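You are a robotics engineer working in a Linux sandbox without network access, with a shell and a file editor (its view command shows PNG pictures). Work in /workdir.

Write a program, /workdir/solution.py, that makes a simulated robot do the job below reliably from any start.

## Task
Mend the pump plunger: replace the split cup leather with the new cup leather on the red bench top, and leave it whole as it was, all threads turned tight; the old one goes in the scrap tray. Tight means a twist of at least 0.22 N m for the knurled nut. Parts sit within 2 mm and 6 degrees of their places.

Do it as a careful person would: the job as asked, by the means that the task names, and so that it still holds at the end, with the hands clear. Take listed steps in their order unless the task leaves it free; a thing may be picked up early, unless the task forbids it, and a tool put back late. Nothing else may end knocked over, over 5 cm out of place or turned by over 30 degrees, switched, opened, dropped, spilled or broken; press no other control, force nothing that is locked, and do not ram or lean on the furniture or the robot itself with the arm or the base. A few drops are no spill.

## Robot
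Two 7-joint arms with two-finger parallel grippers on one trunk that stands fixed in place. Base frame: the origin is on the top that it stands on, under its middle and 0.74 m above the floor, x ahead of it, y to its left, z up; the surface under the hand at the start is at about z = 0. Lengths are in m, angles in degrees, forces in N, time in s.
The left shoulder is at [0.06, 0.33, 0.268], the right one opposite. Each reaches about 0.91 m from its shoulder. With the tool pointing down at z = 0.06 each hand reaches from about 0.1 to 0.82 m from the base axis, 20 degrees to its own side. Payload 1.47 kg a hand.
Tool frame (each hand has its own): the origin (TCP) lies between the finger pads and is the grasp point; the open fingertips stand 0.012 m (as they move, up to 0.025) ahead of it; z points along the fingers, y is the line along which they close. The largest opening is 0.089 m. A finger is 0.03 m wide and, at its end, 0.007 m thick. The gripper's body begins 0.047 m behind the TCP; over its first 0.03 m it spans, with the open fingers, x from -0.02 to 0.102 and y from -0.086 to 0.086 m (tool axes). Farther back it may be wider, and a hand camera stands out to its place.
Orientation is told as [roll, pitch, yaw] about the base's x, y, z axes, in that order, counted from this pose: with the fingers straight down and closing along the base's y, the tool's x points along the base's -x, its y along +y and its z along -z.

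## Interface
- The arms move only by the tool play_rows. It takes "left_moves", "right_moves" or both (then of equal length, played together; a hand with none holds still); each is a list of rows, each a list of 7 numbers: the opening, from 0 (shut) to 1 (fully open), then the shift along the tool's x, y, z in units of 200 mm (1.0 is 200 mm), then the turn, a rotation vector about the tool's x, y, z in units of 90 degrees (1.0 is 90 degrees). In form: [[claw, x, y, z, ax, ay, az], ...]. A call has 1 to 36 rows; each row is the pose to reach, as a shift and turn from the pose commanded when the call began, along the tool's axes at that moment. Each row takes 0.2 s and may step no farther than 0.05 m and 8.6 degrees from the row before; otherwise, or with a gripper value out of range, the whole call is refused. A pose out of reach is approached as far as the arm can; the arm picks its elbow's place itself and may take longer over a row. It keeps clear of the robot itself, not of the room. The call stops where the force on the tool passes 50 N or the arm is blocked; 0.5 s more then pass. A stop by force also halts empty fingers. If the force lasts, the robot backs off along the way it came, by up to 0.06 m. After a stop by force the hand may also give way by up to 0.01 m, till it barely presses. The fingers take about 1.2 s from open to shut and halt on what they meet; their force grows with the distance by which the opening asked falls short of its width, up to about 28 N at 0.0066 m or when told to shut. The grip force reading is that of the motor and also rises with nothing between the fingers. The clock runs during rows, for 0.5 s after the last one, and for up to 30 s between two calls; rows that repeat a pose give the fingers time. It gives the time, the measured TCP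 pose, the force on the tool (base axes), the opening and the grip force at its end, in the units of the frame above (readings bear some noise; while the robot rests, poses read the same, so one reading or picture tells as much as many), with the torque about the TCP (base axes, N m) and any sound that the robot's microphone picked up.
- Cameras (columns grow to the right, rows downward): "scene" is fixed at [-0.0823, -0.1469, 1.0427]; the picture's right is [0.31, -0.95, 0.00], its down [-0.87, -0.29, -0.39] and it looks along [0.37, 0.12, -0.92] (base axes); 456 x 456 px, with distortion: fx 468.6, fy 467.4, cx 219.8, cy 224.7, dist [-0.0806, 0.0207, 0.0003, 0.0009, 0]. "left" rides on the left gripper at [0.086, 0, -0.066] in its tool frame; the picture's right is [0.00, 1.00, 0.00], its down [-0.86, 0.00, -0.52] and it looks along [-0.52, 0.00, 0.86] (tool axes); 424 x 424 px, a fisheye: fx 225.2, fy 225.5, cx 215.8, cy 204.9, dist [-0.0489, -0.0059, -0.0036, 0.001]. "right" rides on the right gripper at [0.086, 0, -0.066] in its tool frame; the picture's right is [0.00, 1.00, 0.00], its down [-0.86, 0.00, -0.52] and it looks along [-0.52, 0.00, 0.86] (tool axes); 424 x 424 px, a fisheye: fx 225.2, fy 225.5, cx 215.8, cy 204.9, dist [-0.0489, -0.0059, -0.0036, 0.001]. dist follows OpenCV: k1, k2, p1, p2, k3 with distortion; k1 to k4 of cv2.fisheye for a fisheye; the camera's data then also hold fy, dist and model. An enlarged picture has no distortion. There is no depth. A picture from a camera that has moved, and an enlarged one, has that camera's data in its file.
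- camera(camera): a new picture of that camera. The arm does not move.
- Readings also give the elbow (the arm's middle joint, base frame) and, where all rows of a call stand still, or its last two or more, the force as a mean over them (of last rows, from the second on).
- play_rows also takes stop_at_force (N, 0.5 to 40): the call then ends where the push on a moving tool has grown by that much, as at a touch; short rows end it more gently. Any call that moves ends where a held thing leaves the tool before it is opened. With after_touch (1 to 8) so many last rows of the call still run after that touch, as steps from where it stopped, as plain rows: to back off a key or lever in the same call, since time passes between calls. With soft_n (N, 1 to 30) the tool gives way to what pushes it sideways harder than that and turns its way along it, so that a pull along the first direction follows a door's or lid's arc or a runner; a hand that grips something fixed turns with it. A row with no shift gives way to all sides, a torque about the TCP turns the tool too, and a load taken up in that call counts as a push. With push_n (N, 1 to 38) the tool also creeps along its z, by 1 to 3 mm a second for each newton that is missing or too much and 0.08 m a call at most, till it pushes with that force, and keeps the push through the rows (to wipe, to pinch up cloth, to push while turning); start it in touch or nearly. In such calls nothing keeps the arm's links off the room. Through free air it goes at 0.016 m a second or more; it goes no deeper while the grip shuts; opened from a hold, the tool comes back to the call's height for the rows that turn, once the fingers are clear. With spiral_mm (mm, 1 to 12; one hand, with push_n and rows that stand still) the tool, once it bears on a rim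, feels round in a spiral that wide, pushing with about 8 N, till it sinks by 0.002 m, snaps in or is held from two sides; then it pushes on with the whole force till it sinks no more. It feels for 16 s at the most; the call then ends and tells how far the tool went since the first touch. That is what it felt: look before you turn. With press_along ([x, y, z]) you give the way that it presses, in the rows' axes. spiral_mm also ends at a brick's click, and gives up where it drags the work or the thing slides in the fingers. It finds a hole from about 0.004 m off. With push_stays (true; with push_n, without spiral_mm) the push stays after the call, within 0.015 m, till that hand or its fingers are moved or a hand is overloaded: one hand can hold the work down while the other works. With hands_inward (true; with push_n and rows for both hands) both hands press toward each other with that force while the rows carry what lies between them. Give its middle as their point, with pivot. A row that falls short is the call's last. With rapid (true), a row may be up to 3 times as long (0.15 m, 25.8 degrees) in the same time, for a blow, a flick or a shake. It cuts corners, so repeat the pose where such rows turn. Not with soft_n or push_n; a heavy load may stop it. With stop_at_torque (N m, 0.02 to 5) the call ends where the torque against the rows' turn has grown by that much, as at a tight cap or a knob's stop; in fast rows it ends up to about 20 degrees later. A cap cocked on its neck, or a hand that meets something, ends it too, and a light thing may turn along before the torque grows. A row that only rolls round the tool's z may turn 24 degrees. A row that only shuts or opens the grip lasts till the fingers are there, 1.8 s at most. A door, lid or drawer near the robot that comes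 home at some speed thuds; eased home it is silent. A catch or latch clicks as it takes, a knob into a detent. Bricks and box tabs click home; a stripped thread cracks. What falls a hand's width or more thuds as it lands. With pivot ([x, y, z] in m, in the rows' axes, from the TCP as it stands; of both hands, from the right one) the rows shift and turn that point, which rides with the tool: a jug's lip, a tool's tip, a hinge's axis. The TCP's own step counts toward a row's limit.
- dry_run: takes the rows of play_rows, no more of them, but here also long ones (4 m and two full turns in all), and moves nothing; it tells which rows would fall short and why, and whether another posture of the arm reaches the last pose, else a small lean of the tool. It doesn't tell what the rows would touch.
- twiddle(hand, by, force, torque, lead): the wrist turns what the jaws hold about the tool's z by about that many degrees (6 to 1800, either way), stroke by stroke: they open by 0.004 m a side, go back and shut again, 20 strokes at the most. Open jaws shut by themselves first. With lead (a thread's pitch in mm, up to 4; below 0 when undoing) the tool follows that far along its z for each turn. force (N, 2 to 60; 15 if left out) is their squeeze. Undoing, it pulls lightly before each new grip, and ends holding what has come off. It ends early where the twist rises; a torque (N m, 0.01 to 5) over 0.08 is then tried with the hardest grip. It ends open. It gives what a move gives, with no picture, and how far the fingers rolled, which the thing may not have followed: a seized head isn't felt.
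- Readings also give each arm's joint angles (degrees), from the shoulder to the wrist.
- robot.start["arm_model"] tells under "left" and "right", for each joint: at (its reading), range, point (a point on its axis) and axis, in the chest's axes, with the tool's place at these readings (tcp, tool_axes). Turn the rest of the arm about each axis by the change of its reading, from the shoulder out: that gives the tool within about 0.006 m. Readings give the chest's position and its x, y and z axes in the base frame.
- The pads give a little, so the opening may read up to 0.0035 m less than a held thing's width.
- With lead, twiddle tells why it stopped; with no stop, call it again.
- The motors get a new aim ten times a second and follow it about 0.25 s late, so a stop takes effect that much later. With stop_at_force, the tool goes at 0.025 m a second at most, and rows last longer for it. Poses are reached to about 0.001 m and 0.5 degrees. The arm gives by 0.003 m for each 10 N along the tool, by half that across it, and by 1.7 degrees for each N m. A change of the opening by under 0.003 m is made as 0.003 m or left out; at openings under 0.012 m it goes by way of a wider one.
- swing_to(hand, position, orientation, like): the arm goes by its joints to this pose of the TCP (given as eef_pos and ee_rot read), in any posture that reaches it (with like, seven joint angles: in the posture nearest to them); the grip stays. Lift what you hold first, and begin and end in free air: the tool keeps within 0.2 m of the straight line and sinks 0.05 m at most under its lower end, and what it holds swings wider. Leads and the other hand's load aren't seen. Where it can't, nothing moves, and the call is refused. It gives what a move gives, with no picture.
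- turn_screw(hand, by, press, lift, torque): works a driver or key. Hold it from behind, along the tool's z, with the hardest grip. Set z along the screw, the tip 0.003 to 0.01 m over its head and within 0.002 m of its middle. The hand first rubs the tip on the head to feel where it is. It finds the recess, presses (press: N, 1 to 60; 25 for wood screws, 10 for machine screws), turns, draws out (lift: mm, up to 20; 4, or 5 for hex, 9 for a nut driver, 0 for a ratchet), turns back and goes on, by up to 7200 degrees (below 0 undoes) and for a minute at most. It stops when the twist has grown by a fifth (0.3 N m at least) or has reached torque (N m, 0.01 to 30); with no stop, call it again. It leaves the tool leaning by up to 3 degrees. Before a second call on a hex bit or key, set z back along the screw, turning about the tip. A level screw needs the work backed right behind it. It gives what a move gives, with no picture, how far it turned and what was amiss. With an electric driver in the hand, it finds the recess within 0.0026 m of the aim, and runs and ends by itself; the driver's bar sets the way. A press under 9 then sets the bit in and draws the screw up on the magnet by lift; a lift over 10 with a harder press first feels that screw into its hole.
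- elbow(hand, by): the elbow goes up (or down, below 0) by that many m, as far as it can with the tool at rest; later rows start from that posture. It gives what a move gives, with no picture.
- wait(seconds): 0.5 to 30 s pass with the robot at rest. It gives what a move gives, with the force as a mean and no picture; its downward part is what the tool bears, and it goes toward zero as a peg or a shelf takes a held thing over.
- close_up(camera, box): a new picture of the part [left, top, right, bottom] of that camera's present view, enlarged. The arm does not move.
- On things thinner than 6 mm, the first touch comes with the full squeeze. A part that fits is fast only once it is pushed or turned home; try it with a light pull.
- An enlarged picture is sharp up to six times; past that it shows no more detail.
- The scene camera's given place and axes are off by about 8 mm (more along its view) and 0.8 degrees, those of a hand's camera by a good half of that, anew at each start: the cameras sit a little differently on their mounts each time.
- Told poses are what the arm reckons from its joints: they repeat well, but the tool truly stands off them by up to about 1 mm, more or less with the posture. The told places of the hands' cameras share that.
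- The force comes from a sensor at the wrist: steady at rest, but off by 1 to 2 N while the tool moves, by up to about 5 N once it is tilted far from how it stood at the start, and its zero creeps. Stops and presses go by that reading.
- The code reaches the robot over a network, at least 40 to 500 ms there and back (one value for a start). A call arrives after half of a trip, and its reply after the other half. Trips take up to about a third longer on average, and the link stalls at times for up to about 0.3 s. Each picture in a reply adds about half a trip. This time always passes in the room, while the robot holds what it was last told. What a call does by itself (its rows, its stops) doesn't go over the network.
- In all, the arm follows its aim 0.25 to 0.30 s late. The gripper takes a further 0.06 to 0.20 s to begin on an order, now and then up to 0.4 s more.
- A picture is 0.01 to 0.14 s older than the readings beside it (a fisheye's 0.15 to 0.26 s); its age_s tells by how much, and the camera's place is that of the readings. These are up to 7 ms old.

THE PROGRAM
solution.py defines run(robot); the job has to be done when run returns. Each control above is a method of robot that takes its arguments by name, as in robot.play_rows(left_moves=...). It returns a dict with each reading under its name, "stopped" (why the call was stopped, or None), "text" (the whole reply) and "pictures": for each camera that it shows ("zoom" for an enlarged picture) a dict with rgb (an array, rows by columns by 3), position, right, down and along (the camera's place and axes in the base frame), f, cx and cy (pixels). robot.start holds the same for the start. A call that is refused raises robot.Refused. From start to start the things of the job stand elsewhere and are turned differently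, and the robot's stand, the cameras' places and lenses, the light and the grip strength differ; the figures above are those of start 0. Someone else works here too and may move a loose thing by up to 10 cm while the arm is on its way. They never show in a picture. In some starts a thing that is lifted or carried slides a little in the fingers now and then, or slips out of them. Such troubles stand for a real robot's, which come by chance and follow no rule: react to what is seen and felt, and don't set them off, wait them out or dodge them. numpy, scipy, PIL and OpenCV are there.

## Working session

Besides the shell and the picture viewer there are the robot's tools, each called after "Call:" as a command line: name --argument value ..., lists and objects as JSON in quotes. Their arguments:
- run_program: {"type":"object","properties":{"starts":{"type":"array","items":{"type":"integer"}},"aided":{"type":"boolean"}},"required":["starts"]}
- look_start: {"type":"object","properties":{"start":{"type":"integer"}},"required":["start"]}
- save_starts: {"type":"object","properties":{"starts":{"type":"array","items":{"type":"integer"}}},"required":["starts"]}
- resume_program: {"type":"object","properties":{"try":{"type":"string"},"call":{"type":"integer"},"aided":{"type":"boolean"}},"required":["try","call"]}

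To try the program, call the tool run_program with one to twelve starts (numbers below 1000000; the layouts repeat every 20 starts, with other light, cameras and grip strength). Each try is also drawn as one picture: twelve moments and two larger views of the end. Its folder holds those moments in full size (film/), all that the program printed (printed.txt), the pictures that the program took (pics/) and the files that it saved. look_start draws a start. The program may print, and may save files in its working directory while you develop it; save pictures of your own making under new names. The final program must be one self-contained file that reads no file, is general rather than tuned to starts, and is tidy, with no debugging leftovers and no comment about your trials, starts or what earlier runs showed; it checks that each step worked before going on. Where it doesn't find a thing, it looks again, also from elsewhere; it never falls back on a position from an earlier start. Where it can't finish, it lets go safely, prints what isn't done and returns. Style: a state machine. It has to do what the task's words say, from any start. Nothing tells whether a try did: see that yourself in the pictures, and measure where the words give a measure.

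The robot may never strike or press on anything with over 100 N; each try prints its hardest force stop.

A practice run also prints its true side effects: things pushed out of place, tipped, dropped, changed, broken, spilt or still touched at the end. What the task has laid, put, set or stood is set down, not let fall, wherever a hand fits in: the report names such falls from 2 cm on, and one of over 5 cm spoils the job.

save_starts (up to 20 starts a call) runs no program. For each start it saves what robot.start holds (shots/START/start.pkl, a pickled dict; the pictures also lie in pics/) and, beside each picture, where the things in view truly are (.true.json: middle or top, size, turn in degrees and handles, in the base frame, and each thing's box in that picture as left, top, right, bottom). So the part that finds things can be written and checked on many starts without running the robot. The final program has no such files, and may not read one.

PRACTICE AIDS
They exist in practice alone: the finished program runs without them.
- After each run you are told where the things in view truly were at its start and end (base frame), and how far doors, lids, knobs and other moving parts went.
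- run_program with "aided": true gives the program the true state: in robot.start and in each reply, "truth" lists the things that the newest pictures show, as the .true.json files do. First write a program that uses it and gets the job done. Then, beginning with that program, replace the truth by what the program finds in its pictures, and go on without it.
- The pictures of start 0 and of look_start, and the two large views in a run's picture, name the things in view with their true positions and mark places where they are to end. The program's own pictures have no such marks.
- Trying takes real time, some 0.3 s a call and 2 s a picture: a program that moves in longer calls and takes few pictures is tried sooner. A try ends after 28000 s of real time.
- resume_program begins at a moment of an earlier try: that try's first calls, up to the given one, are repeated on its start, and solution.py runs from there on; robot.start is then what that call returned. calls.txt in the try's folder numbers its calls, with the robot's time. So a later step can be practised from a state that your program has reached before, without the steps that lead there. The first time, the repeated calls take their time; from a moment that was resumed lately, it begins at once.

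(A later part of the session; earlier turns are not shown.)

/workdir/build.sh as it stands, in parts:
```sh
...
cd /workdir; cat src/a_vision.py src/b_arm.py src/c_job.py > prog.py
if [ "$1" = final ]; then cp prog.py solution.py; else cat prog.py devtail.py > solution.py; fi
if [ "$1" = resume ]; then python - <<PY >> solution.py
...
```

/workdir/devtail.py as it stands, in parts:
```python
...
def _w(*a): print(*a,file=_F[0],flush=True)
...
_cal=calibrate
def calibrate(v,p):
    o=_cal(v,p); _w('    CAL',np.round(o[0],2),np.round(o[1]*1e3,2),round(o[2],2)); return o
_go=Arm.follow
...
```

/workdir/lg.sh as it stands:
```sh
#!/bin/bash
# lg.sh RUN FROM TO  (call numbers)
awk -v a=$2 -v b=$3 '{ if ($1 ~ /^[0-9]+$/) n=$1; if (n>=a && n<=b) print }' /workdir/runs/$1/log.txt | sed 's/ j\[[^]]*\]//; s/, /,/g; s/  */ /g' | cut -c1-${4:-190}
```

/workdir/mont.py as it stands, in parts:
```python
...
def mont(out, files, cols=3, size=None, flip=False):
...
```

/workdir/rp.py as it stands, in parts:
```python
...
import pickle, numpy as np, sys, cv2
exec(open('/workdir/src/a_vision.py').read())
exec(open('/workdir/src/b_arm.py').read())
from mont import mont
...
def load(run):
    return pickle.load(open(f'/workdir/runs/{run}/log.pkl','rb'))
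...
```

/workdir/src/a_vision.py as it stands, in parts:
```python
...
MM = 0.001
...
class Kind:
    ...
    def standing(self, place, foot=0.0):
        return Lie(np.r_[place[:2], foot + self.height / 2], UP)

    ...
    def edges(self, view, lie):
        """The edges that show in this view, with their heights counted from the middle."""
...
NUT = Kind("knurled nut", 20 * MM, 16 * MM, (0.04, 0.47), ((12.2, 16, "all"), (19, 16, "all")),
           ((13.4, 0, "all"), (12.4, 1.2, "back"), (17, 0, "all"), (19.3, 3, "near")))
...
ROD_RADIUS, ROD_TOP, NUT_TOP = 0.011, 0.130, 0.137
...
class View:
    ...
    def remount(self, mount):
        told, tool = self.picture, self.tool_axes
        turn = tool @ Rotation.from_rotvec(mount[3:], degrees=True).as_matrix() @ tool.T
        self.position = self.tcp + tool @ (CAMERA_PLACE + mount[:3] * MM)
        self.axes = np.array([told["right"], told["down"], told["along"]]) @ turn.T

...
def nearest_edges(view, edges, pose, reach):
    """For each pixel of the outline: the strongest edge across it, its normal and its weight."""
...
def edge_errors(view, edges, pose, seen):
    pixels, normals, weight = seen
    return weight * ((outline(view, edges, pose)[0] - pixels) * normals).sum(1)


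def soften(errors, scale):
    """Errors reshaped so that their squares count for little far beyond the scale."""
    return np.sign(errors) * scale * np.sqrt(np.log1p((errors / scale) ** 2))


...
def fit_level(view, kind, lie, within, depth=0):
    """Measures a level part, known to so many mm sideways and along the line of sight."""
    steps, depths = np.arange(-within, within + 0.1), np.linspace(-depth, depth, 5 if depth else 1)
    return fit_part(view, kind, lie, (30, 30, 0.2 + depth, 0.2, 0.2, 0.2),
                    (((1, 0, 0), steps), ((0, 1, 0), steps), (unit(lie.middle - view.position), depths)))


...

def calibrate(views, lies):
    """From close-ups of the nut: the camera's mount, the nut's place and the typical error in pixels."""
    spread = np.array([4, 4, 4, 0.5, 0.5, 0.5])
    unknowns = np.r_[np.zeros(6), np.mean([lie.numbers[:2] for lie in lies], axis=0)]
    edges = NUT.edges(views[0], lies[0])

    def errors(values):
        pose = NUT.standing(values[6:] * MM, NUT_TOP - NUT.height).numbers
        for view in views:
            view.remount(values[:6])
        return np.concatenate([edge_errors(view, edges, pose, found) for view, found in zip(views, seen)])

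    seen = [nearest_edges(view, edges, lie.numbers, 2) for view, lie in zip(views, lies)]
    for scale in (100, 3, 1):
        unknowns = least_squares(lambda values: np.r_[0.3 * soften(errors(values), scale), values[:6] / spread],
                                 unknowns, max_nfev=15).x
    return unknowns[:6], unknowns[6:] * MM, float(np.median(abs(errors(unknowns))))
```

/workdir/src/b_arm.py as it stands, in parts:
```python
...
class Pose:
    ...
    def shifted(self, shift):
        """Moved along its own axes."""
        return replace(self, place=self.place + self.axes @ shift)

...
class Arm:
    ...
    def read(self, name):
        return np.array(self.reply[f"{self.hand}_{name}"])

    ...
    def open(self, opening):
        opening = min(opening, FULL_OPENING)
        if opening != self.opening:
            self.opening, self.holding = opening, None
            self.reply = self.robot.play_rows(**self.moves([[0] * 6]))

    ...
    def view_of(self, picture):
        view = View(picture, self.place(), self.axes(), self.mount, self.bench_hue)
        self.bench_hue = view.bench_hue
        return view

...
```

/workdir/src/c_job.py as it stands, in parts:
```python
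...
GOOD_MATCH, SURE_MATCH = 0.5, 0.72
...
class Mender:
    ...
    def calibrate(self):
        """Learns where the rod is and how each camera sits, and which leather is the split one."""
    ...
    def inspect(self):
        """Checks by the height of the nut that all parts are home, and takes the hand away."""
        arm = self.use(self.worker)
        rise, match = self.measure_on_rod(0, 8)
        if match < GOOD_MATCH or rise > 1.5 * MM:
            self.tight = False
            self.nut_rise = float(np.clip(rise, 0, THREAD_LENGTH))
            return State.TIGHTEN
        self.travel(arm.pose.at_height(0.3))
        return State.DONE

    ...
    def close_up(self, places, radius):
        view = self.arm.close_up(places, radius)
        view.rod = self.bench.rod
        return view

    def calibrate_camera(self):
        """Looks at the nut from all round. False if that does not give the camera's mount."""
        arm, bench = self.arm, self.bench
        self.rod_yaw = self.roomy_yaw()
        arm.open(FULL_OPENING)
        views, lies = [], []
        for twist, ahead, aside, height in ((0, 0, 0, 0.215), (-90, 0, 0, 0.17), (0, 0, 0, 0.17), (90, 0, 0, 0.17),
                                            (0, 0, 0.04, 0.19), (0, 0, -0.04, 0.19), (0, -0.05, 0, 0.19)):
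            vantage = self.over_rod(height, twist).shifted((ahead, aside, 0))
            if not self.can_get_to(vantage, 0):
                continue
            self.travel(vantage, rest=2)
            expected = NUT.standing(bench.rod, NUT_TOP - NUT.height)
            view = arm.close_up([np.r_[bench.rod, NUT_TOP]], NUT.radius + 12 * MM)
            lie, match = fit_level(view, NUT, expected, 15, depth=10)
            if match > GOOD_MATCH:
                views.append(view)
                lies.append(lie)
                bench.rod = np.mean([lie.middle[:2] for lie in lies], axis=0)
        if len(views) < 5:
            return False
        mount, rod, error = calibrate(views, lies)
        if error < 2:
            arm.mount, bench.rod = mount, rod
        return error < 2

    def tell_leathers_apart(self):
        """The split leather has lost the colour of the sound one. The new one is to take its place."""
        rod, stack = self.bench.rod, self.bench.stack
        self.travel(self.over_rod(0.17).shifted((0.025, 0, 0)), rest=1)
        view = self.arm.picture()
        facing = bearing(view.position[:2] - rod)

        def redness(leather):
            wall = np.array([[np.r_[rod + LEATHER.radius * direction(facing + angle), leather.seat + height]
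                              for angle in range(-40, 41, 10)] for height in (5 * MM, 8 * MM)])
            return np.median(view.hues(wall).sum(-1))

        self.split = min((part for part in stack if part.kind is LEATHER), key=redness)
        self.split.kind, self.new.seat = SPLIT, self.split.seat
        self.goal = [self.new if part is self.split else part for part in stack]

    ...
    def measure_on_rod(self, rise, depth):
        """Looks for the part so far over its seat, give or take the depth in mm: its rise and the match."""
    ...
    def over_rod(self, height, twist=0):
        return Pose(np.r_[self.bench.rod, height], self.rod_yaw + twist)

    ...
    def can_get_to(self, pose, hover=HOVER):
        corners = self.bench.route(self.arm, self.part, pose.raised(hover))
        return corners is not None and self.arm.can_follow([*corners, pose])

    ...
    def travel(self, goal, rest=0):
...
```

Call:
run_program --starts '[1060,1061,1062,1063,1064,1066,1067,1068,1069,1071,1072,1078]' --aided true

```text
start 1060: the program ran to its end; ended at 190 s after 134 calls; force stops 0; side effects: none; picture: runs/026_start1060/film.png
truly, at the start (base frame, m): cup leather middle [0.078, 0.111, 0.008], turned 87.0 degrees; brass spacer middle [0.22, -0.05, 0.085], turned -90.0 degrees; cup leather middle [0.22, -0.05, 0.094], turned -90.0 degrees; iron follower middle [0.22, -0.05, 0.109], turned -90.0 degrees; fibre washer middle [0.22, -0.05, 0.119], turned -90.0 degrees; knurled nut middle [0.22, -0.05, 0.129], turned -90.0 degrees; split cup leather middle [0.22, -0.05, 0.064], turned -90.0 degrees; plunger scrap top [0.23, -0.25, 0.004], turned -90.0 degrees; plunger leaflet middle [0.501, 0.054, 0.133], turned -97.0 degrees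; scrap tray middle [0.23, -0.25, 0.014], turned -90.0 degrees
truly, at the end (base frame, m): cup leather middle [0.078, 0.111, 0.008], turned 87.0 degrees; brass spacer middle [0.22, -0.05, 0.085], turned -90.0 degrees; cup leather middle [0.22, -0.05, 0.094], turned -90.0 degrees; iron follower middle [0.22, -0.05, 0.11], turned -90.0 degrees; fibre washer middle [0.22, -0.05, 0.119], turned -90.0 degrees; knurled nut middle [0.069, 0.032, 0.018], turned 5.0 degrees; split cup leather middle [0.22, -0.05, 0.064], turned -90.0 degrees; plunger scrap top [0.23, -0.25, 0.004], turned -90.0 degrees; scrap tray middle [0.23, -0.25, 0.014], turned -90.0 degrees; plunger leaflet middle [0.501, 0.054, 0.133], turned -97.0 degrees
DROP knurled nut [-151, 82, 18] 90
The knurled nut left the fingers.
Stopped: no hand can get at the knurled nut. Not done: the split leather is not in the tray, the plunger is not put together with the new leather, the nut is not known to be tight.

start 1061: the program ran to its end; ended at 558 s after 334 calls; force stops 0; side effects: none; picture: runs/026_start1061/film.png
truly, at the start (base frame, m): cup leather middle [0.357, 0.334, 0.008], turned -137.0 degrees; brass spacer middle [0.332, 0.163, 0.085], turned -135.0 degrees; cup leather middle [0.332, 0.163, 0.094], turned -135.0 degrees; iron follower middle [0.332, 0.163, 0.109], turned -135.0 degrees; fibre washer middle [0.332, 0.163, 0.119], turned -135.0 degrees; knurled nut middle [0.332, 0.163, 0.129], turned -135.0 degrees; split cup leather middle [0.332, 0.163, 0.064], turned -135.0 degrees; plunger scrap top [0.198, 0.014, 0.004], turned -135.0 degrees; plunger leaflet middle [0.57, 0.08, 0.133], turned -120.0 degrees; scrap tray middle [0.198, 0.014, 0.014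], turned -135.0 degrees
truly, at the end (base frame, m): 
DROP knurled nut [-189, -88, 18] 90
The knurled nut left the fingers.
DROP fibre washer [104, -79, 2] 180
The fibre washer left the fingers.
DROP iron follower [114, 53, 8] 0
The iron follower left the fingers.
DROP cup leather [-6, -1, 121] 40
The cup leather left the fingers.
DROP brass spacer [112, -118, 15] 6
The brass spacer left the fingers.
DROP split cup leather [54, -64, 8] 180
The split cup leather left the fingers.
The plunger is mended.

start 1062: the program ran to its end; ended at 556 s after 325 calls; force stops 0; side effects: none; picture: runs/026_start1062/film.png
truly, at the start (base frame, m): cup leather middle [0.271, 0.262, 0.008], turned -90.0 degrees; brass spacer middle [0.403, 0.233, 0.085], turned -135.0 degrees; cup leather middle [0.403, 0.233, 0.094], turned -135.0 degrees; iron follower middle [0.403, 0.233, 0.109], turned -135.0 degrees; fibre washer middle [0.403, 0.233, 0.119], turned -135.0 degrees; knurled nut middle [0.403, 0.233, 0.129], turned -135.0 degrees; split cup leather middle [0.403, 0.233, 0.064], turned -135.0 degrees; plunger scrap top [0.269, 0.085, 0.004], turned -135.0 degrees; plunger leaflet middle [0.575, 0.071, 0.133], turned -133.0 degrees; scrap tray middle [0.269, 0.085, 0.014], turned -135.0 degrees
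truly, at the end (base frame, m): cup leather middle [0.271, 0.262, 0.008], turned -90.0 degrees; brass spacer middle [0.16, 0.258, 0.022], turned -26.0 degrees; cup leather middle [0.444, 0.115, 0.008], turned 162.0 degrees; iron follower middle [0.323, -0.047, 0.008], turned -175.0 degrees; fibre washer middle [0.498, 0.23, 0.002], turned 159.0 degrees; knurled nut middle [0.24, 0.053, 0.022], turned 57.0 degrees; split cup leather middle [0.403, 0.233, 0.064], turned -126.0 degrees; plunger scrap top [0.267, 0.077, 0.004], turned -134.0 degrees; scrap tray middle [0.267, 0.077, 0.014], turned -134.0 degrees; plunger leaflet middle [0.575, 0.071, 0.133], turned -133.0 degrees
DROP knurled nut [-165, -177, 22] 90
The knurled nut left the fingers.
GAVE UP on knurled nut ([0.238, 0.056, 0.022], 90)
DROP fibre washer [95, -3, 2] 0
The fibre washer left the fingers.
DROP iron follower [-37, -64, 22] 0
The iron follower left the fingers.
DROP cup leather [41, -118, 8] 180
The cup leather left the fingers.
DROP brass spacer [-243, 25, 22] 91
The brass spacer left the fingers.
Stopped: no hand can get at the brass spacer. Not done: the split leather is not in the tray, the plunger is not put together with the new leather, the nut is not known to be tight.

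start 1063: the program ran to its end; ended at 444 s after 283 calls; force stops 0; side effects: plunger worn was dropped, not set down; plunger follower was dropped, not set down; plunger spacer was dropped, not set down; plunger nut was dropped, not set down; picture: runs/026_start1063/film.png
truly, at the start (base frame, m): cup leather middle [0.193, 0.142, 0.008], turned -172.0 degrees; brass spacer middle [0.17, 0.0, 0.085], turned -90.0 degrees; cup leather middle [0.17, 0.0, 0.094], turned -90.0 degrees; iron follower middle [0.17, 0.0, 0.109], turned -90.0 degrees; fibre washer middle [0.17, 0.0, 0.119], turned -90.0 degrees; knurled nut middle [0.17, 0.0, 0.129], turned -90.0 degrees; split cup leather middle [0.17, 0.0, 0.064], turned -90.0 degrees; plunger scrap top [0.18, -0.2, 0.004], turned -90.0 degrees; plunger leaflet middle [0.49, 0.012, 0.133], turned -105.0 degrees; scrap tray middle [0.18, -0.2, 0.014], turned -90.0 degrees
truly, at the end (base frame, m): 
DROP knurled nut [-122, 76, 8] 180
The knurled nut left the fingers.
DROP fibre washer None None
The fibre washer left the fingers.
DROP iron follower None None
The iron follower left the fingers.
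DROP cup leather None None
The cup leather left the fingers.
DROP brass spacer None None
The brass spacer left the fingers.
DROP split cup leather None None
The split cup leather left the fingers.
Stopped: no hand can get at the split cup leather. Not done: the split leather is not in the tray, the plunger is not put together with the new leather, the nut is not known to be tight.

start 1064: the program ran to its end; ended at 433 s after 289 calls; force stops 0; side effects: plunger worn was dropped, not set down; picture: runs/026_start1064/film.png
truly, at the start (base frame, m): cup leather middle [0.298, 0.232, 0.008], turned -129.0 degrees; brass spacer middle [0.262, 0.092, 0.085], turned -135.0 degrees; cup leather middle [0.262, 0.092, 0.094], turned -135.0 degrees; iron follower middle [0.262, 0.092, 0.109], turned -135.0 degrees; fibre washer middle [0.262, 0.092, 0.119], turned -135.0 degrees; knurled nut middle [0.262, 0.092, 0.129], turned -135.0 degrees; split cup leather middle [0.262, 0.092, 0.064], turned -135.0 degrees; plunger scrap top [0.127, -0.057, 0.004], turned -135.0 degrees; plunger leaflet middle [0.53, 0.05, 0.133], turned -139.0 degrees
truly, at the end (base frame, m): cup leather middle [0.298, 0.232, 0.008], turned -129.0 degrees; brass spacer middle [0.124, 0.131, 0.013], turned -149.0 degrees; cup leather middle [0.209, 0.16, 0.008], turned -154.0 degrees; iron follower middle [0.182, -0.2, 0.008], turned 134.0 degrees; fibre washer middle [0.262, -0.048, 0.002], turned 142.0 degrees; knurled nut middle [0.383, 0.152, 0.008], turned -75.0 degrees; split cup leather middle [0.27, 0.133, 0.03], turned -180.0 degrees; plunger scrap top [0.121, -0.06, 0.004], turned -137.0 degrees; plunger leaflet middle [0.53, 0.05, 0.133], turned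 -139.0 degrees; scrap tray middle [0.121, -0.06, 0.014], turned -137.0 degrees
DROP knurled nut [-67, -67, 15] 158
The knurled nut left the fingers.
DROP fibre washer [80, -6, 10] 158
The fibre washer left the fingers.
DROP iron follower [-80, -292, 8] 180
The iron follower left the fingers.
DROP cup leather [-53, 68, 8] 180
The cup leather left the fingers.
DROP brass spacer [-138, 39, 13] 0
The brass spacer left the fingers.
DROP split cup leather [8, 41, 30] 19
The split cup leather left the fingers.
Stopped: no hand can get at the split cup leather. Not done: the split leather is not in the tray, the plunger is not put together with the new leather, the nut is not known to be tight.

start 1066: the program ran to its end; ended at 392 s after 266 calls; force stops 0; side effects: none; picture: runs/026_start1066/film.png
truly, at the start (base frame, m): cup leather middle [0.221, 0.094, 0.008], turned -147.0 degrees; brass spacer middle [0.27, -0.1, 0.085], turned -90.0 degrees; cup leather middle [0.27, -0.1, 0.094], turned -90.0 degrees; iron follower middle [0.27, -0.1, 0.109], turned -90.0 degrees; fibre washer middle [0.27, -0.1, 0.119], turned -90.0 degrees; knurled nut middle [0.27, -0.1, 0.129], turned -90.0 degrees; split cup leather middle [0.27, -0.1, 0.064], turned -90.0 degrees; plunger scrap top [0.28, -0.3, 0.004], turned -90.0 degrees; plunger leaflet middle [0.522, 0.047, 0.133], turned -106.0 degrees; scrap tray middle [0.28, -0.3, 0.014], turned -90.0 degrees
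truly, at the end (base frame, m): cup leather middle [0.221, 0.094, 0.008], turned -147.0 degrees; brass spacer middle [0.27, -0.1, 0.085], turned -90.0 degrees; cup leather middle [0.068, -0.249, 0.027], turned 29.0 degrees; iron follower middle [0.35, -0.101, 0.008], turned -121.0 degrees; fibre washer middle [0.362, -0.15, 0.002], turned -160.0 degrees; knurled nut middle [0.171, -0.059, 0.008], turned 170.0 degrees; split cup leather middle [0.27, -0.1, 0.064], turned -90.0 degrees; plunger scrap top [0.28, -0.3, 0.004], turned -90.0 degrees; scrap tray middle [0.28, -0.3, 0.014], turned -90.0 degrees
The knurled nut left the fingers.
DROP fibre washer [20, -43, 26] 151
The fibre washer left the fingers.
The fibre washer left the fingers.
DROP iron follower [80, -1, 8] 180
The iron follower left the fingers.
DROP cup leather [-49, 194, 8] 0
The cup leather left the fingers.
Stopped: no hand can get at the cup leather. Not done: the split leather is not in the tray, the plunger is not put together with the new leather, the nut is not known to be tight.

start 1067: the program ran to its end; ended at 422 s after 262 calls; force stops 0; side effects: none; picture: runs/026_start1067/film.png
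truly, at the start (base frame, m): cup leather middle [0.112, 0.073, 0.008], turned -53.0 degrees; brass spacer middle [0.22, 0.0, 0.085], turned -90.0 degrees; cup leather middle [0.22, 0.0, 0.094], turned -90.0 degrees; iron follower middle [0.22, 0.0, 0.109], turned -90.0 degrees; fibre washer middle [0.22, 0.0, 0.119], turned -90.0 degrees; knurled nut middle [0.22, 0.0, 0.129], turned -90.0 degrees; split cup leather middle [0.22, 0.0, 0.064], turned -90.0 degrees; plunger scrap top [0.23, -0.2, 0.004], turned -90.0 degrees; plunger leaflet middle [0.512, 0.159, 0.133], turned -90.0 degrees; scrap tray middle [0.23, -0.2, 0.014], turned -90.0 degrees
truly, at the end (base frame, m): cup leather middle [0.115, 0.087, 0.008], turned -53.0 degrees; brass spacer middle [0.083, 0.019, 0.022], turned -13.0 degrees; cup leather middle [0.342, 0.165, 0.008], turned -66.0 degrees; iron follower middle [0.34, 0.082, 0.008], turned -27.0 degrees; fibre washer middle [0.239, 0.12, 0.002], turned -147.0 degrees; knurled nut middle [0.323, -0.013, 0.008], turned 81.0 degrees; split cup leather middle [0.22, 0.0, 0.064], turned -89.0 degrees; plunger scrap top [0.23, -0.2, 0.004], turned -90.0 degrees; scrap tray middle [0.23, -0.2, 0.014], turned -90.0 degrees; plunger leaflet middle [0.512, 0.159, 0.133], turned -90.0 degrees
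DROP knurled nut [103, -12, 8] 0
The knurled nut left the fingers.
DROP fibre washer [83, -35, 12] 151
The fibre washer left the fingers.
DROP iron follower [-132, 55, 16] 22
The iron follower left the fingers.
DROP cup leather [-105, 88, 8] 0
The cup leather left the fingers.
DROP brass spacer [-137, 20, 22] 91
The brass spacer left the fingers.
Stopped: no hand can get at the brass spacer. Not done: the split leather is not in the tray, the plunger is not put together with the new leather, the nut is not known to be tight.

start 1068: the program ran to its end; ended at 396 s after 247 calls; force stops 0; side effects: none; picture: runs/026_start1068/film.png
truly, at the start (base frame, m): cup leather middle [0.291, 0.157, 0.008], turned -163.0 degrees; cup leather middle [0.22, 0.05, 0.094], turned -90.0 degrees; iron follower middle [0.22, 0.05, 0.109], turned -90.0 degrees; fibre washer middle [0.22, 0.05, 0.119], turned -90.0 degrees; knurled nut middle [0.22, 0.05, 0.129], turned -90.0 degrees; split cup leather middle [0.22, 0.05, 0.064], turned -90.0 degrees; plunger scrap top [0.23, -0.15, 0.004], turned -90.0 degrees; scrap tray middle [0.23, -0.15, 0.014], turned -90.0 degrees; plunger leaflet middle [0.535, 0.123, 0.133], turned -92.0 degrees
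truly, at the end (base frame, m): cup leather middle [0.292, 0.157, 0.008], turned -162.0 degrees; brass spacer middle [0.406, -0.054, 0.013], turned -117.0 degrees; cup leather middle [0.41, 0.125, 0.008], turned -123.0 degrees; iron follower middle [0.411, 0.033, 0.008], turned -92.0 degrees; fibre washer middle [0.238, 0.152, 0.002], turned 169.0 degrees; knurled nut middle [0.239, 0.193, 0.008], turned 32.0 degrees; split cup leather middle [0.237, -0.155, 0.012], turned -106.0 degrees; plunger scrap top [0.23, -0.15, 0.004], turned -90.0 degrees; scrap tray middle [0.23, -0.15, 0.014], turned -90.0 degrees; plunger leaflet middle [0.535, 0.123, 0.133], turned -92.0 degrees
DROP knurled nut [19, 143, 8] 180
The knurled nut left the fingers.
DROP fibre washer [18, 102, 2] 0
The fibre washer left the fingers.
DROP iron follower [186, -20, 8] 180
The iron follower left the fingers.
DROP cup leather [72, 107, 8] 0
The cup leather left the fingers.
DROP brass spacer [186, -104, 13] 0
The brass spacer left the fingers.
DROP split cup leather [-86, -23, 8] 0
The split cup leather left the fingers.
The plunger is mended.

start 1069: the program ran to its end; ended at 470 s after 305 calls; force stops 0; side effects: plunger scrap was pushed out of place; picture: runs/026_start1069/film.png
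truly, at the start (base frame, m): cup leather middle [0.149, 0.081, 0.008], turned -130.0 degrees; brass spacer middle [0.262, -0.092, 0.085], turned -45.0 degrees; cup leather middle [0.262, -0.092, 0.094], turned -45.0 degrees; iron follower middle [0.262, -0.092, 0.109], turned -45.0 degrees; fibre washer middle [0.262, -0.092, 0.119], turned -45.0 degrees; knurled nut middle [0.262, -0.092, 0.129], turned -45.0 degrees; split cup leather middle [0.262, -0.092, 0.064], turned -45.0 degrees; plunger scrap top [0.41, -0.226, 0.004], turned -45.0 degrees; plunger leaflet middle [0.462, 0.025, 0.133], turned -55.0 degrees; scrap tray middle [0.41, -0.226, 0.014], turned -45.0 degrees
truly, at the end (base frame, m): cup leather middle [0.149, 0.081, 0.008], turned -130.0 degrees; brass spacer middle [0.371, -0.237, 0.013], turned -55.0 degrees; cup leather middle [0.344, -0.051, 0.008], turned -43.0 degrees; iron follower middle [0.194, -0.206, 0.008], turned -44.0 degrees; fibre washer middle [0.161, -0.01, 0.002], turned -137.0 degrees; knurled nut middle [0.144, -0.332, 0.008], turned -115.0 degrees; split cup leather middle [0.471, -0.288, 0.012], turned 175.0 degrees; plunger scrap top [0.471, -0.287, 0.004], turned -31.0 degrees; scrap tray middle [0.471, -0.287, 0.014], turned -31.0 degrees; plunger leaflet middle [0.462, 0.025, 0.133], turned -55.0 degrees
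DROP knurled nut [-118, -240, 8] 0
The knurled nut left the fingers.
DROP fibre washer [-43, 31, 24] 157
The fibre washer left the fingers.
DROP iron follower [-68, -114, 8] 0
The iron follower left the fingers.
DROP cup leather [82, 41, 8] 180
The cup leather left the fingers.
DROP brass spacer [109, -145, 13] 0
The brass spacer left the fingers.
DROP split cup leather [139, -99, 8] 0
The split cup leather left the fingers.
The plunger is mended.

start 1071: the program ran to its end; ended at 307 s after 217 calls; force stops 0; side effects: none; picture: runs/026_start1071/film.png
truly, at the start (base frame, m): cup leather middle [0.173, 0.289, 0.008], turned -62.0 degrees; brass spacer middle [0.22, 0.05, 0.085], turned -90.0 degrees; cup leather middle [0.22, 0.05, 0.094], turned -90.0 degrees; iron follower middle [0.22, 0.05, 0.109], turned -90.0 degrees; fibre washer middle [0.22, 0.05, 0.119], turned -90.0 degrees; knurled nut middle [0.22, 0.05, 0.129], turned -90.0 degrees; split cup leather middle [0.22, 0.05, 0.064], turned -90.0 degrees; plunger scrap top [0.23, -0.15, 0.004], turned -90.0 degrees; plunger leaflet middle [0.51, 0.078, 0.133], turned -104.0 degrees; scrap tray middle [0.23, -0.15, 0.014], turned -90.0 degrees
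truly, at the end (base frame, m): cup leather middle [0.173, 0.289, 0.008], turned -62.0 degrees; brass spacer middle [0.074, -0.013, 0.022], turned -170.0 degrees; cup leather middle [0.118, -0.086, 0.008], turned -11.0 degrees; iron follower middle [0.17, 0.19, 0.008], turned 137.0 degrees; fibre washer middle [0.151, 0.047, 0.002], turned 160.0 degrees; knurled nut middle [0.092, 0.064, 0.008], turned 54.0 degrees; split cup leather middle [0.22, 0.05, 0.064], turned -91.0 degrees; plunger scrap top [0.23, -0.15, 0.004], turned -90.0 degrees; scrap tray middle [0.23, -0.15, 0.014], turned -90.0 degrees; plunger leaflet middle [0.51, 0.078, 0.133], turned -104.0 degrees
DROP knurled nut [-128, 14, 8] 0
The knurled nut left the fingers.
DROP fibre washer [-69, -3, 2] 0
The fibre washer left the fingers.
DROP iron follower [-50, 140, 8] 180
The iron follower left the fingers.
DROP cup leather [-47, 239, 8] 0
The cup leather left the fingers.
DROP brass spacer [-146, -63, 22] 91
The brass spacer left the fingers.
Stopped: no hand can get at the brass spacer. Not done: the split leather is not in the tray, the plunger is not put together with the new leather, the nut is not known to be tight.

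start 1072: the program ran to its end; ended at 250 s after 166 calls; force stops 0; side effects: none; picture: runs/026_start1072/film.png
truly, at the start (base frame, m): cup leather middle [0.24, -0.012, 0.008], turned -149.0 degrees; brass spacer middle [0.32, -0.15, 0.085], turned -90.0 degrees; cup leather middle [0.32, -0.15, 0.094], turned -90.0 degrees; iron follower middle [0.32, -0.15, 0.109], turned -90.0 degrees; fibre washer middle [0.32, -0.15, 0.119], turned -90.0 degrees; knurled nut middle [0.32, -0.15, 0.129], turned -90.0 degrees; split cup leather middle [0.32, -0.15, 0.064], turned -90.0 degrees; plunger scrap top [0.33, -0.35, 0.004], turned -90.0 degrees; scrap tray middle [0.33, -0.35, 0.014], turned -90.0 degrees
truly, at the end (base frame, m): cup leather middle [0.24, -0.012, 0.008], turned -149.0 degrees; brass spacer middle [0.32, -0.15, 0.085], turned -90.0 degrees; cup leather middle [0.32, -0.15, 0.094], turned -90.0 degrees; iron follower middle [0.32, -0.15, 0.109], turned -90.0 degrees; fibre washer middle [0.32, -0.15, 0.119], turned -90.0 degrees; knurled nut middle [0.32, -0.15, 0.129], turned -90.0 degrees; split cup leather middle [0.32, -0.15, 0.064], turned -90.0 degrees; plunger scrap top [0.33, -0.35, 0.004], turned -90.0 degrees; scrap tray middle [0.33, -0.35, 0.014], turned -90.0 degrees; plunger leaflet middle [0.597, -0.185, 0.133], turned -73.0 degrees
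Stopped: the step SURVEY keeps failing. Not done: the split leather is not in the tray, the plunger is not put together with the new leather, the nut is not known to be tight.

start 1078: the program ran to its end; ended at 472 s after 321 calls; force stops 0; side effects: plunger scrap was pushed out of place; plunger follower was dropped, not set down; plunger nut was dropped, not set down; plunger spacer was dropped, not set down; picture: runs/026_start1078/film.png
truly, at the start (base frame, m): cup leather middle [0.225, 0.262, 0.008], turned 61.0 degrees; brass spacer middle [0.22, 0.1, 0.085], turned -90.0 degrees; cup leather middle [0.22, 0.1, 0.094], turned -90.0 degrees; iron follower middle [0.22, 0.1, 0.109], turned -90.0 degrees; fibre washer middle [0.22, 0.1, 0.119], turned -90.0 degrees; knurled nut middle [0.22, 0.1, 0.129], turned -90.0 degrees; split cup leather middle [0.22, 0.1, 0.064], turned -90.0 degrees; plunger scrap top [0.23, -0.1, 0.004], turned -90.0 degrees; plunger leaflet middle [0.528, 0.278, 0.133], turned -101.0 degrees; scrap tray middle [0.23, -0.1, 0.014], turned -90.0 degrees
truly, at the end (base frame, m): cup leather middle [0.225, 0.262, 0.008], turned 61.0 degrees; brass spacer middle [0.074, 0.006, 0.023], turned -98.0 degrees; cup leather middle [0.436, 0.089, 0.011], turned 96.0 degrees; iron follower middle [0.1, 0.028, 0.008], turned 172.0 degrees; fibre washer middle [0.13, -0.093, 0.002], turned 15.0 degrees; knurled nut middle [0.19, -0.027, 0.008], turned 51.0 degrees; split cup leather middle [0.22, 0.1, 0.064], turned -99.0 degrees; plunger scrap top [0.226, -0.171, 0.004], turned -60.0 degrees; scrap tray middle [0.226, -0.171, 0.014], turned -60.0 degrees
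DROP knurled nut [-30, -127, 8] 0
The knurled nut left the fingers.
DROP fibre washer [-90, -193, 2] 180
The fibre washer left the fingers.
DROP iron follower [-107, -65, 8] 180
The iron follower left the fingers.
DROP cup leather [216, -11, 11] 180
The cup leather left the fingers.
GAVE UP on cup leather ([0.436, 0.089, 0.011], 180)
DROP brass spacer [-146, -94, 23] 31
The brass spacer left the fingers.
Stopped: no hand can get at the brass spacer. Not done: the split leather is not in the tray, the plunger is not put together with the new leather, the nut is not known to be tight.
```

```bash
cd /workdir; ./lg.sh 026_start1072 0 60 170
```

```text
SURVEY @ 0
 1 [1.3] l p[0.3154,-0.0536,0.4217] r[0.0,0.0,0.0] F[-0.1,0.0,0.1] Mz0.0 g0.0888 E r0.0 t0.0 z0.0
 2 [2.2] r p[0.3186,-0.4533,0.4055] r[0.0,0.1,0.1] F[0.0,0.2,0.1] Mz0.0 g0.0888 E r0.0 t0.0 z0.0
 3 [4.0] swing l p[0.2498,0.1706,0.3799] r[0.1,0.1,0.1] F[0.4,-0.3,-0.1] Mz-0.01 g0.0888 
 4 [10.3] swing r p[0.25,-0.1696,0.3803] r[0.0,-0.1,0.0] F[0.3,0.3,-0.3] Mz0.01 g0.0888 
 5 camera
 6 camera
 7 close_up
 FIT level cup leather [240.9,-3.8,7.9] t 0 az -72 exp [240.0,-4.0,8.0] m 0.98 c 1.0
 FIT level cup leather [240.7,-2.1,8.0] t 180 az 50 exp [240.0,-4.0,8.0] m 0.64 c 1.0
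 8 [13.4] r p[0.2499,-0.1697,0.3803] r[0.0,-0.1,-0.1] F[0.2,0.2,-0.2] Mz0.0 g0.0888 E r0.1 t0.3 z0.3
 9 [19.1] swing r p[0.2514,-0.4903,0.4402] r[-0.3,-0.1,20.2] F[0.3,0.0,0.2] Mz0.0 g0.0888 
CALIBRATE @ 9
 10 dry every row is in reach
 11 [24.8] l p[0.3214,-0.1472,0.215] r[0.1,-0.2,118.7] F[0.1,0.0,0.1] Mz0.0 g0.0888 E r0.4 t0.3 z0.0
 12 close_up
 FIT level knurled nut [314.5,-150.7,128.7] t 0 az 18 exp [321.0,-147.0,129.0] m 0.74 c 1.0
 13 dry every row is in reach
 14 [29.4] l p[0.3144,-0.15,0.1697] r[-0.1,-0.2,28.8] F[0.0,-0.2,-0.1] Mz0.01 g0.0888 E r-0.7 t0.2 z-0.3
 15 [30.4] elbow l p[0.3144,-0.1501,0.1699] r[-0.2,-0.2,28.8] F[0.0,0.0,-0.1] Mz0.02 g0.0888 ['left hand out of reach,approached as far as the arm can: row 1']
 16 close_up
 FIT level knurled nut [319.3,-145.0,128.0] t 0 az -49 exp [314.5,-150.7,129.0] m 0.74 c 1.0
 17 dry every row is in reach
 18 [34.4] l p[0.3169,-0.1479,0.1699] r[0.1,-0.2,118.5] F[0.3,0.1,0.2] Mz-0.01 g0.0888 E r0.0 t-0.0 z-0.1
 19 close_up
 FIT level knurled nut [314.7,-150.5,128.5] t 0 az 39 exp [316.9,-147.9,129.0] m 0.76 c 1.0
 20 dry every row is in reach
 21 [38.3] l p[0.3158,-0.1491,0.1701] r[-0.1,-0.1,-151.1] F[0.2,-0.1,0.1] Mz-0.01 g0.0888 E r0.1 t-0.5 z0.1
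 22 close_up
 FIT level knurled nut [319.8,-154.8,128.4] t 0 az 118 exp [316.2,-148.7,129.0] m 0.67 c 1.0
 23 dry every row is in reach
 24 [42.7] l p[0.2821,-0.1696,0.1894] r[0.1,0.0,118.7] F[0.2,0.0,0.0] Mz-0.01 g0.0888 E r0.2 t0.0 z-0.6
 25 close_up
 FIT level knurled nut [314.5,-150.3,127.5] t 0 az 22 exp [317.1,-150.3,129.0] m 0.7 c 1.0
 26 dry every row is in reach
 27 [44.9] l p[0.3518,-0.1314,0.1902] r[0.1,0.0,118.7] F[0.2,-0.1,0.6] Mz-0.01 g0.0888 E r0.4 t-0.1 z0.2
 28 close_up
 FIT level knurled nut [314.9,-150.8,129.1] t 0 az 26 exp [316.6,-150.3,129.0] m 0.78 c 1.0
 29 dry every row is in reach
 30 [47.1] l p[0.2922,-0.1064,0.1897] r[0.1,0.0,118.7] F[0.1,-0.1,0.1] Mz-0.01 g0.0888 E r-0.1 t-0.0 z-0.3
 31 close_up
 FIT level knurled nut [314.8,-150.6,128.9] t 0 az 69 exp [316.3,-150.4,129.0] m 0.72 c 1.0
 CAL [ 1.98 -3.37 -0.64 0.47 -0.03 0.09] [ 319.44 -150.04] 0.39
 32 [49.8] l p[0.2913,-0.1058,0.38] r[0.1,0.1,118.7] F[0.4,-0.5,-0.4] Mz-0.01 g0.0888 E r-1.1 t-0.5 z0.0
 33 [52.9] swing l p[0.2513,0.491,0.4404] r[-0.2,-0.1,-20.0] F[0.2,-0.2,0.1] Mz0.0 g0.0888 
 34 [56.0] swing r p[0.2498,-0.1393,0.3803] r[0.3,-0.1,-134.7] F[0.0,0.0,0.0] Mz0.0 g0.0888 
 35 dry every row is in reach
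 36 [59.2] r p[0.3194,-0.1499,0.2148] r[0.1,0.0,-145.2] F[0.1,-0.4,-0.2] Mz0.0 g0.0888 E r0.1 t0.1 z-0.2
 37 close_up
 FIT level knurled nut [317.0,-146.8,142.7] t 0 az 28 exp [319.4,-150.0,129.0] m 0.75 c 1.0
 38 dry every row is in reach
 39 [63.8] r p[0.3165,-0.1467,0.1698] r[0.2,0.0,124.7] F[0.2,-0.1,0.1] Mz-0.01 g0.0888 E r-0.3 t0.3 z-0.2
 40 close_up
 FIT level knurled nut [315.3,-133.9,121.6] t 0 az 109 exp [317.0,-146.8,129.0] m 0.32 c 0.96
 41 dry every row is in reach
 42 [67.8] r p[0.3169,-0.147,0.1697] r[0.0,-0.1,-145.2] F[0.2,0.2,-0.2] Mz0.0 g0.0888 E r-0.2 t-0.1 z-0.3
 43 close_up
 FIT level knurled nut [310.6,-150.1,136.8] t 0 az 126 exp [317.0,-146.8,129.0] m 0.33 c 1.0
 44 dry every row is in reach
 45 [71.8] r p[0.317,-0.1469,0.1699] r[0.1,0.0,-55.2] F[0.5,0.2,-0.2] Mz0.0 g0.0888 E r-0.0 t-0.1 z-0.1
 46 close_up
 FIT level knurled nut [309.5,-142.7,136.7] t 0 az 112 exp [317.0,-146.8,129.0] m 0.37 c 0.45
 47 dry every row is in reach
 48 [76.2] r p[0.3401,-0.1797,0.1901] r[0.0,-0.2,-145.2] F[0.3,0.4,-0.2] Mz0.01 g0.0888 E r0.3 t-0.2 z0.1
 49 close_up
 FIT level knurled nut [315.4,-146.7,140.6] t 0 az 4 exp [317.0,-146.8,129.0] m 0.63 c 1.0
 50 dry every row is in reach
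 51 [78.5] r p[0.2933,-0.1136,0.1902] r[-0.2,0.2,-145.3] F[0.4,-0.3,-0.1] Mz0.01 g0.0888 E r0.1 t0.2 z0.2
 52 close_up
 FIT level knurled nut [313.8,-151.2,137.4] t 0 az 45 exp [316.2,-146.7,129.0] m 0.37 c 1.0
 53 dry every row is in reach
 54 [80.7] r p[0.2757,-0.175,0.1899] r[0.1,0.0,-145.3] F[0.1,0.3,-0.1] Mz-0.01 g0.0888 E r0.6 t-0.2 z-0.1
 55 close_up
 FIT level knurled nut [313.0,-150.2,119.2] t 0 az 28 exp [316.2,-146.7,129.0] m 0.48 c 1.0
SURVEY @ 55
 56 [81.9] l p[0.2516,0.4908,0.4403] r[-0.2,0.0,-20.2] F[0.1,-0.2,0.2] Mz0.0 g0.0888 E r0.1 t0.0 z0.3
 57 [84.0] r p[0.2745,-0.1755,0.3805] r[0.1,0.0,-145.3] F[0.0,0.3,-0.6] Mz-0.01 g0.0888 E r-0.6 t0.1 z0.5
 58 [87.5] swing r p[0.2499,-0.1697,0.38] r[0.2,0.2,-0.1] F[0.0,0.1,-0.2] Mz0.0 g0.0888 
 59 [93.4] swing l p[0.2499,0.17,0.3796] r[-0.2,-0.2,0.2] F[0.4,0.1,0.2] Mz0.0 g0.0888 
 60 camera
```

```bash
cd /workdir; cat > sub.py <<'E'
A,B,C='/workdir/src/a_vision.py','/workdir/src/b_arm.py','/workdir/src/c_job.py'
def sub(path, old, new, n=1):
    s=open(path).read(); assert n==0 and old in s or s.count(old)==n,(path,s.count(old),old); open(path,'w').write(s.replace(old,new))
def cut(path, first, last, new):
    """replace from the text first up to (not including) the text last"""
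    s=open(path).read(); assert s.count(first)==1,(s.count(first),first); i=s.index(first); j=s.index(last,i+1) if last else len(s)
    open(path,'w').write(s[:i]+new+s[j:])
E
python - <<'E'
from sub import *
cut(A,'def calibrate(views, lies):',None,'''def calibrate(sightings, rod):
    """From close-ups of the nut, each with the edges seen in it: the camera's mount, the rod's place
    and the typical error in pixels."""
    expected, spread = np.r_[np.zeros(6), rod / MM], np.array([5, 5, 5, 0.5, 0.5, 0.5, 5, 5])

    def errors(values):
        nut = NUT.standing(values[6:] * MM, NUT_TOP - NUT.height)
        for view, _ in sightings:
            view.remount(values[:6])
        return np.concatenate([edge_errors(view, NUT.edges(view, nut), nut.numbers, seen) for view, seen in sightings])

    unknowns = expected
    for scale in (100, 3, 1):
        unknowns = least_squares(lambda values: np.r_[0.3 * soften(errors(values), scale), (values - expected) / spread],
                                 unknowns, max_nfev=15).x
    return unknowns[:6], unknowns[6:] * MM, float(np.median(abs(errors(unknowns))))
''')
sub(A,"np.linspace(-depth, depth, 5 if depth else 1)","np.linspace(-depth, depth, 1 + 2 * (depth // 3))")
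cut(C,'''        views, lies = [], []
''','''    def tell_leathers_apart''','''        sightings, error = [], np.inf
        for twist, ahead, aside, height in ((0, 0, 0, 0.215), (-90, 0, 0, 0.17), (0, 0, 0, 0.17), (90, 0, 0, 0.17),
                                            (0, 0, 0.04, 0.19), (0, 0, -0.04, 0.19), (0, -0.05, 0, 0.19)):
            vantage = self.over_rod(height, twist).shifted((ahead, aside, 0))
            if not self.can_get_to(vantage, 0):
                continue
            self.travel(vantage, rest=2)
            view = arm.close_up([np.r_[bench.rod, NUT_TOP]], NUT.radius + 14 * MM)
            expected = NUT.standing(bench.rod, NUT_TOP - NUT.height)
            lie, match = fit_level(view, NUT, expected, 16, depth=6 if sightings else 27)
            if match > GOOD_MATCH:
                sightings.append((view, nearest_edges(view, NUT.edges(view, lie), lie.numbers, 2)))
                arm.mount, bench.rod, error = calibrate(sightings, bench.rod)
        if len(sightings) < 5 or error > 2:
            arm.mount = np.zeros(6)
            return False
        return True

''')
sub(C,"rise, match = self.measure_on_rod(0, 8)","rise, match = self.measure_on_rod(0, 9)")
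sub('devtail.py',"""o=_cal(v,p); _w(""","""o=_cal(v,p); _w(""")
E
./build.sh
cat > t_cal3.py <<'E'
from rp import *
import time
run=sys.argv[1]
start,log,fits=load(run)
S=[];mount=np.zeros(6);rod=None
for f in fits:
    if f[2]=='knurled nut' and int(sys.argv[2])<=f[0]<=int(sys.argv[3]):
        v=view_of(log,f); v.remount(mount)
        if rod is None: rod=np.array([0.3194,-0.150])
        t=time.time(); lie,m=fit_level(v,NUT,NUT.standing(rod,0.121),16,6 if S else 27); t1=time.time()
        if m>0.5:
            S.append((v,nearest_edges(v,NUT.edges(v,lie),lie.numbers,2))); mount,rod,e=calibrate(S,rod)
        print(f[0],lie.middle*1e3,round(m,2),mount,rod*1e3,round(e,2),round(t1-t,1),round(time.time()-t1,1))
E
python t_cal3.py 026_start1072 37 55
python - <<'E'
import cv2,glob
from mont import mont
ims=[]
for r in ['1060','1062','1064','1066','1067','1071','1078','1063']:
    p=sorted(glob.glob(f'/workdir/runs/026_start{r}/pics/*.png'))
    w=[x for x in p if 'zoom' not in x][-1]; im=cv2.imread(w); 
    if im.mean()<70: im=cv2.convertScaleAbs(im,alpha=90/im.mean())
    im=im[::-1,::-1].copy(); cv2.putText(im,r,(5,25),0,0.8,(0,255,255),2); ims.append(im)
mont('/workdir/tmp/a.png',ims,4,424)
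E
```

```text
37 [ 316.99 -146.76  142.78] 0.74 [-0.16  1.94 13.01 -0.03  0.29 -0.03] [ 318.41 -148.3 ] 0.31 0.7 0.0
40 [ 320.77 -149.38  129.24] 0.8 [-0.57  3.74 13.21  0.04  0.26 -0.05] [ 319.05 -149.9 ] 0.35 0.2 0.1
43 [ 318.57 -150.09  128.88] 0.7 [-0.22  4.08 13.87  0.17 -0.04 -0.1 ] [ 318.93 -150.12] 0.34 0.2 0.1
46 [ 319.11 -150.23  128.95] 0.76 [-0.18  3.93 13.88  0.1  -0.04 -0.11] [ 319.   -150.12] 0.32 0.2 0.1
49 [ 319.31 -150.15  129.15] 0.75 [-0.14  3.78 13.79  0.14 -0.02 -0.25] [ 319.01 -150.12] 0.34 0.2 0.1
52 [ 319.45 -150.3   129.25] 0.69 [-0.35  4.2  14.08  0.27 -0.04 -0.09] [ 319.   -150.14] 0.4 0.2 0.2
55 [ 318.96 -150.47  128.66] 0.79 [-0.25  3.71 13.95  0.16 -0.03 -0.29] [ 319.03 -150.16] 0.41 0.2 0.3
```

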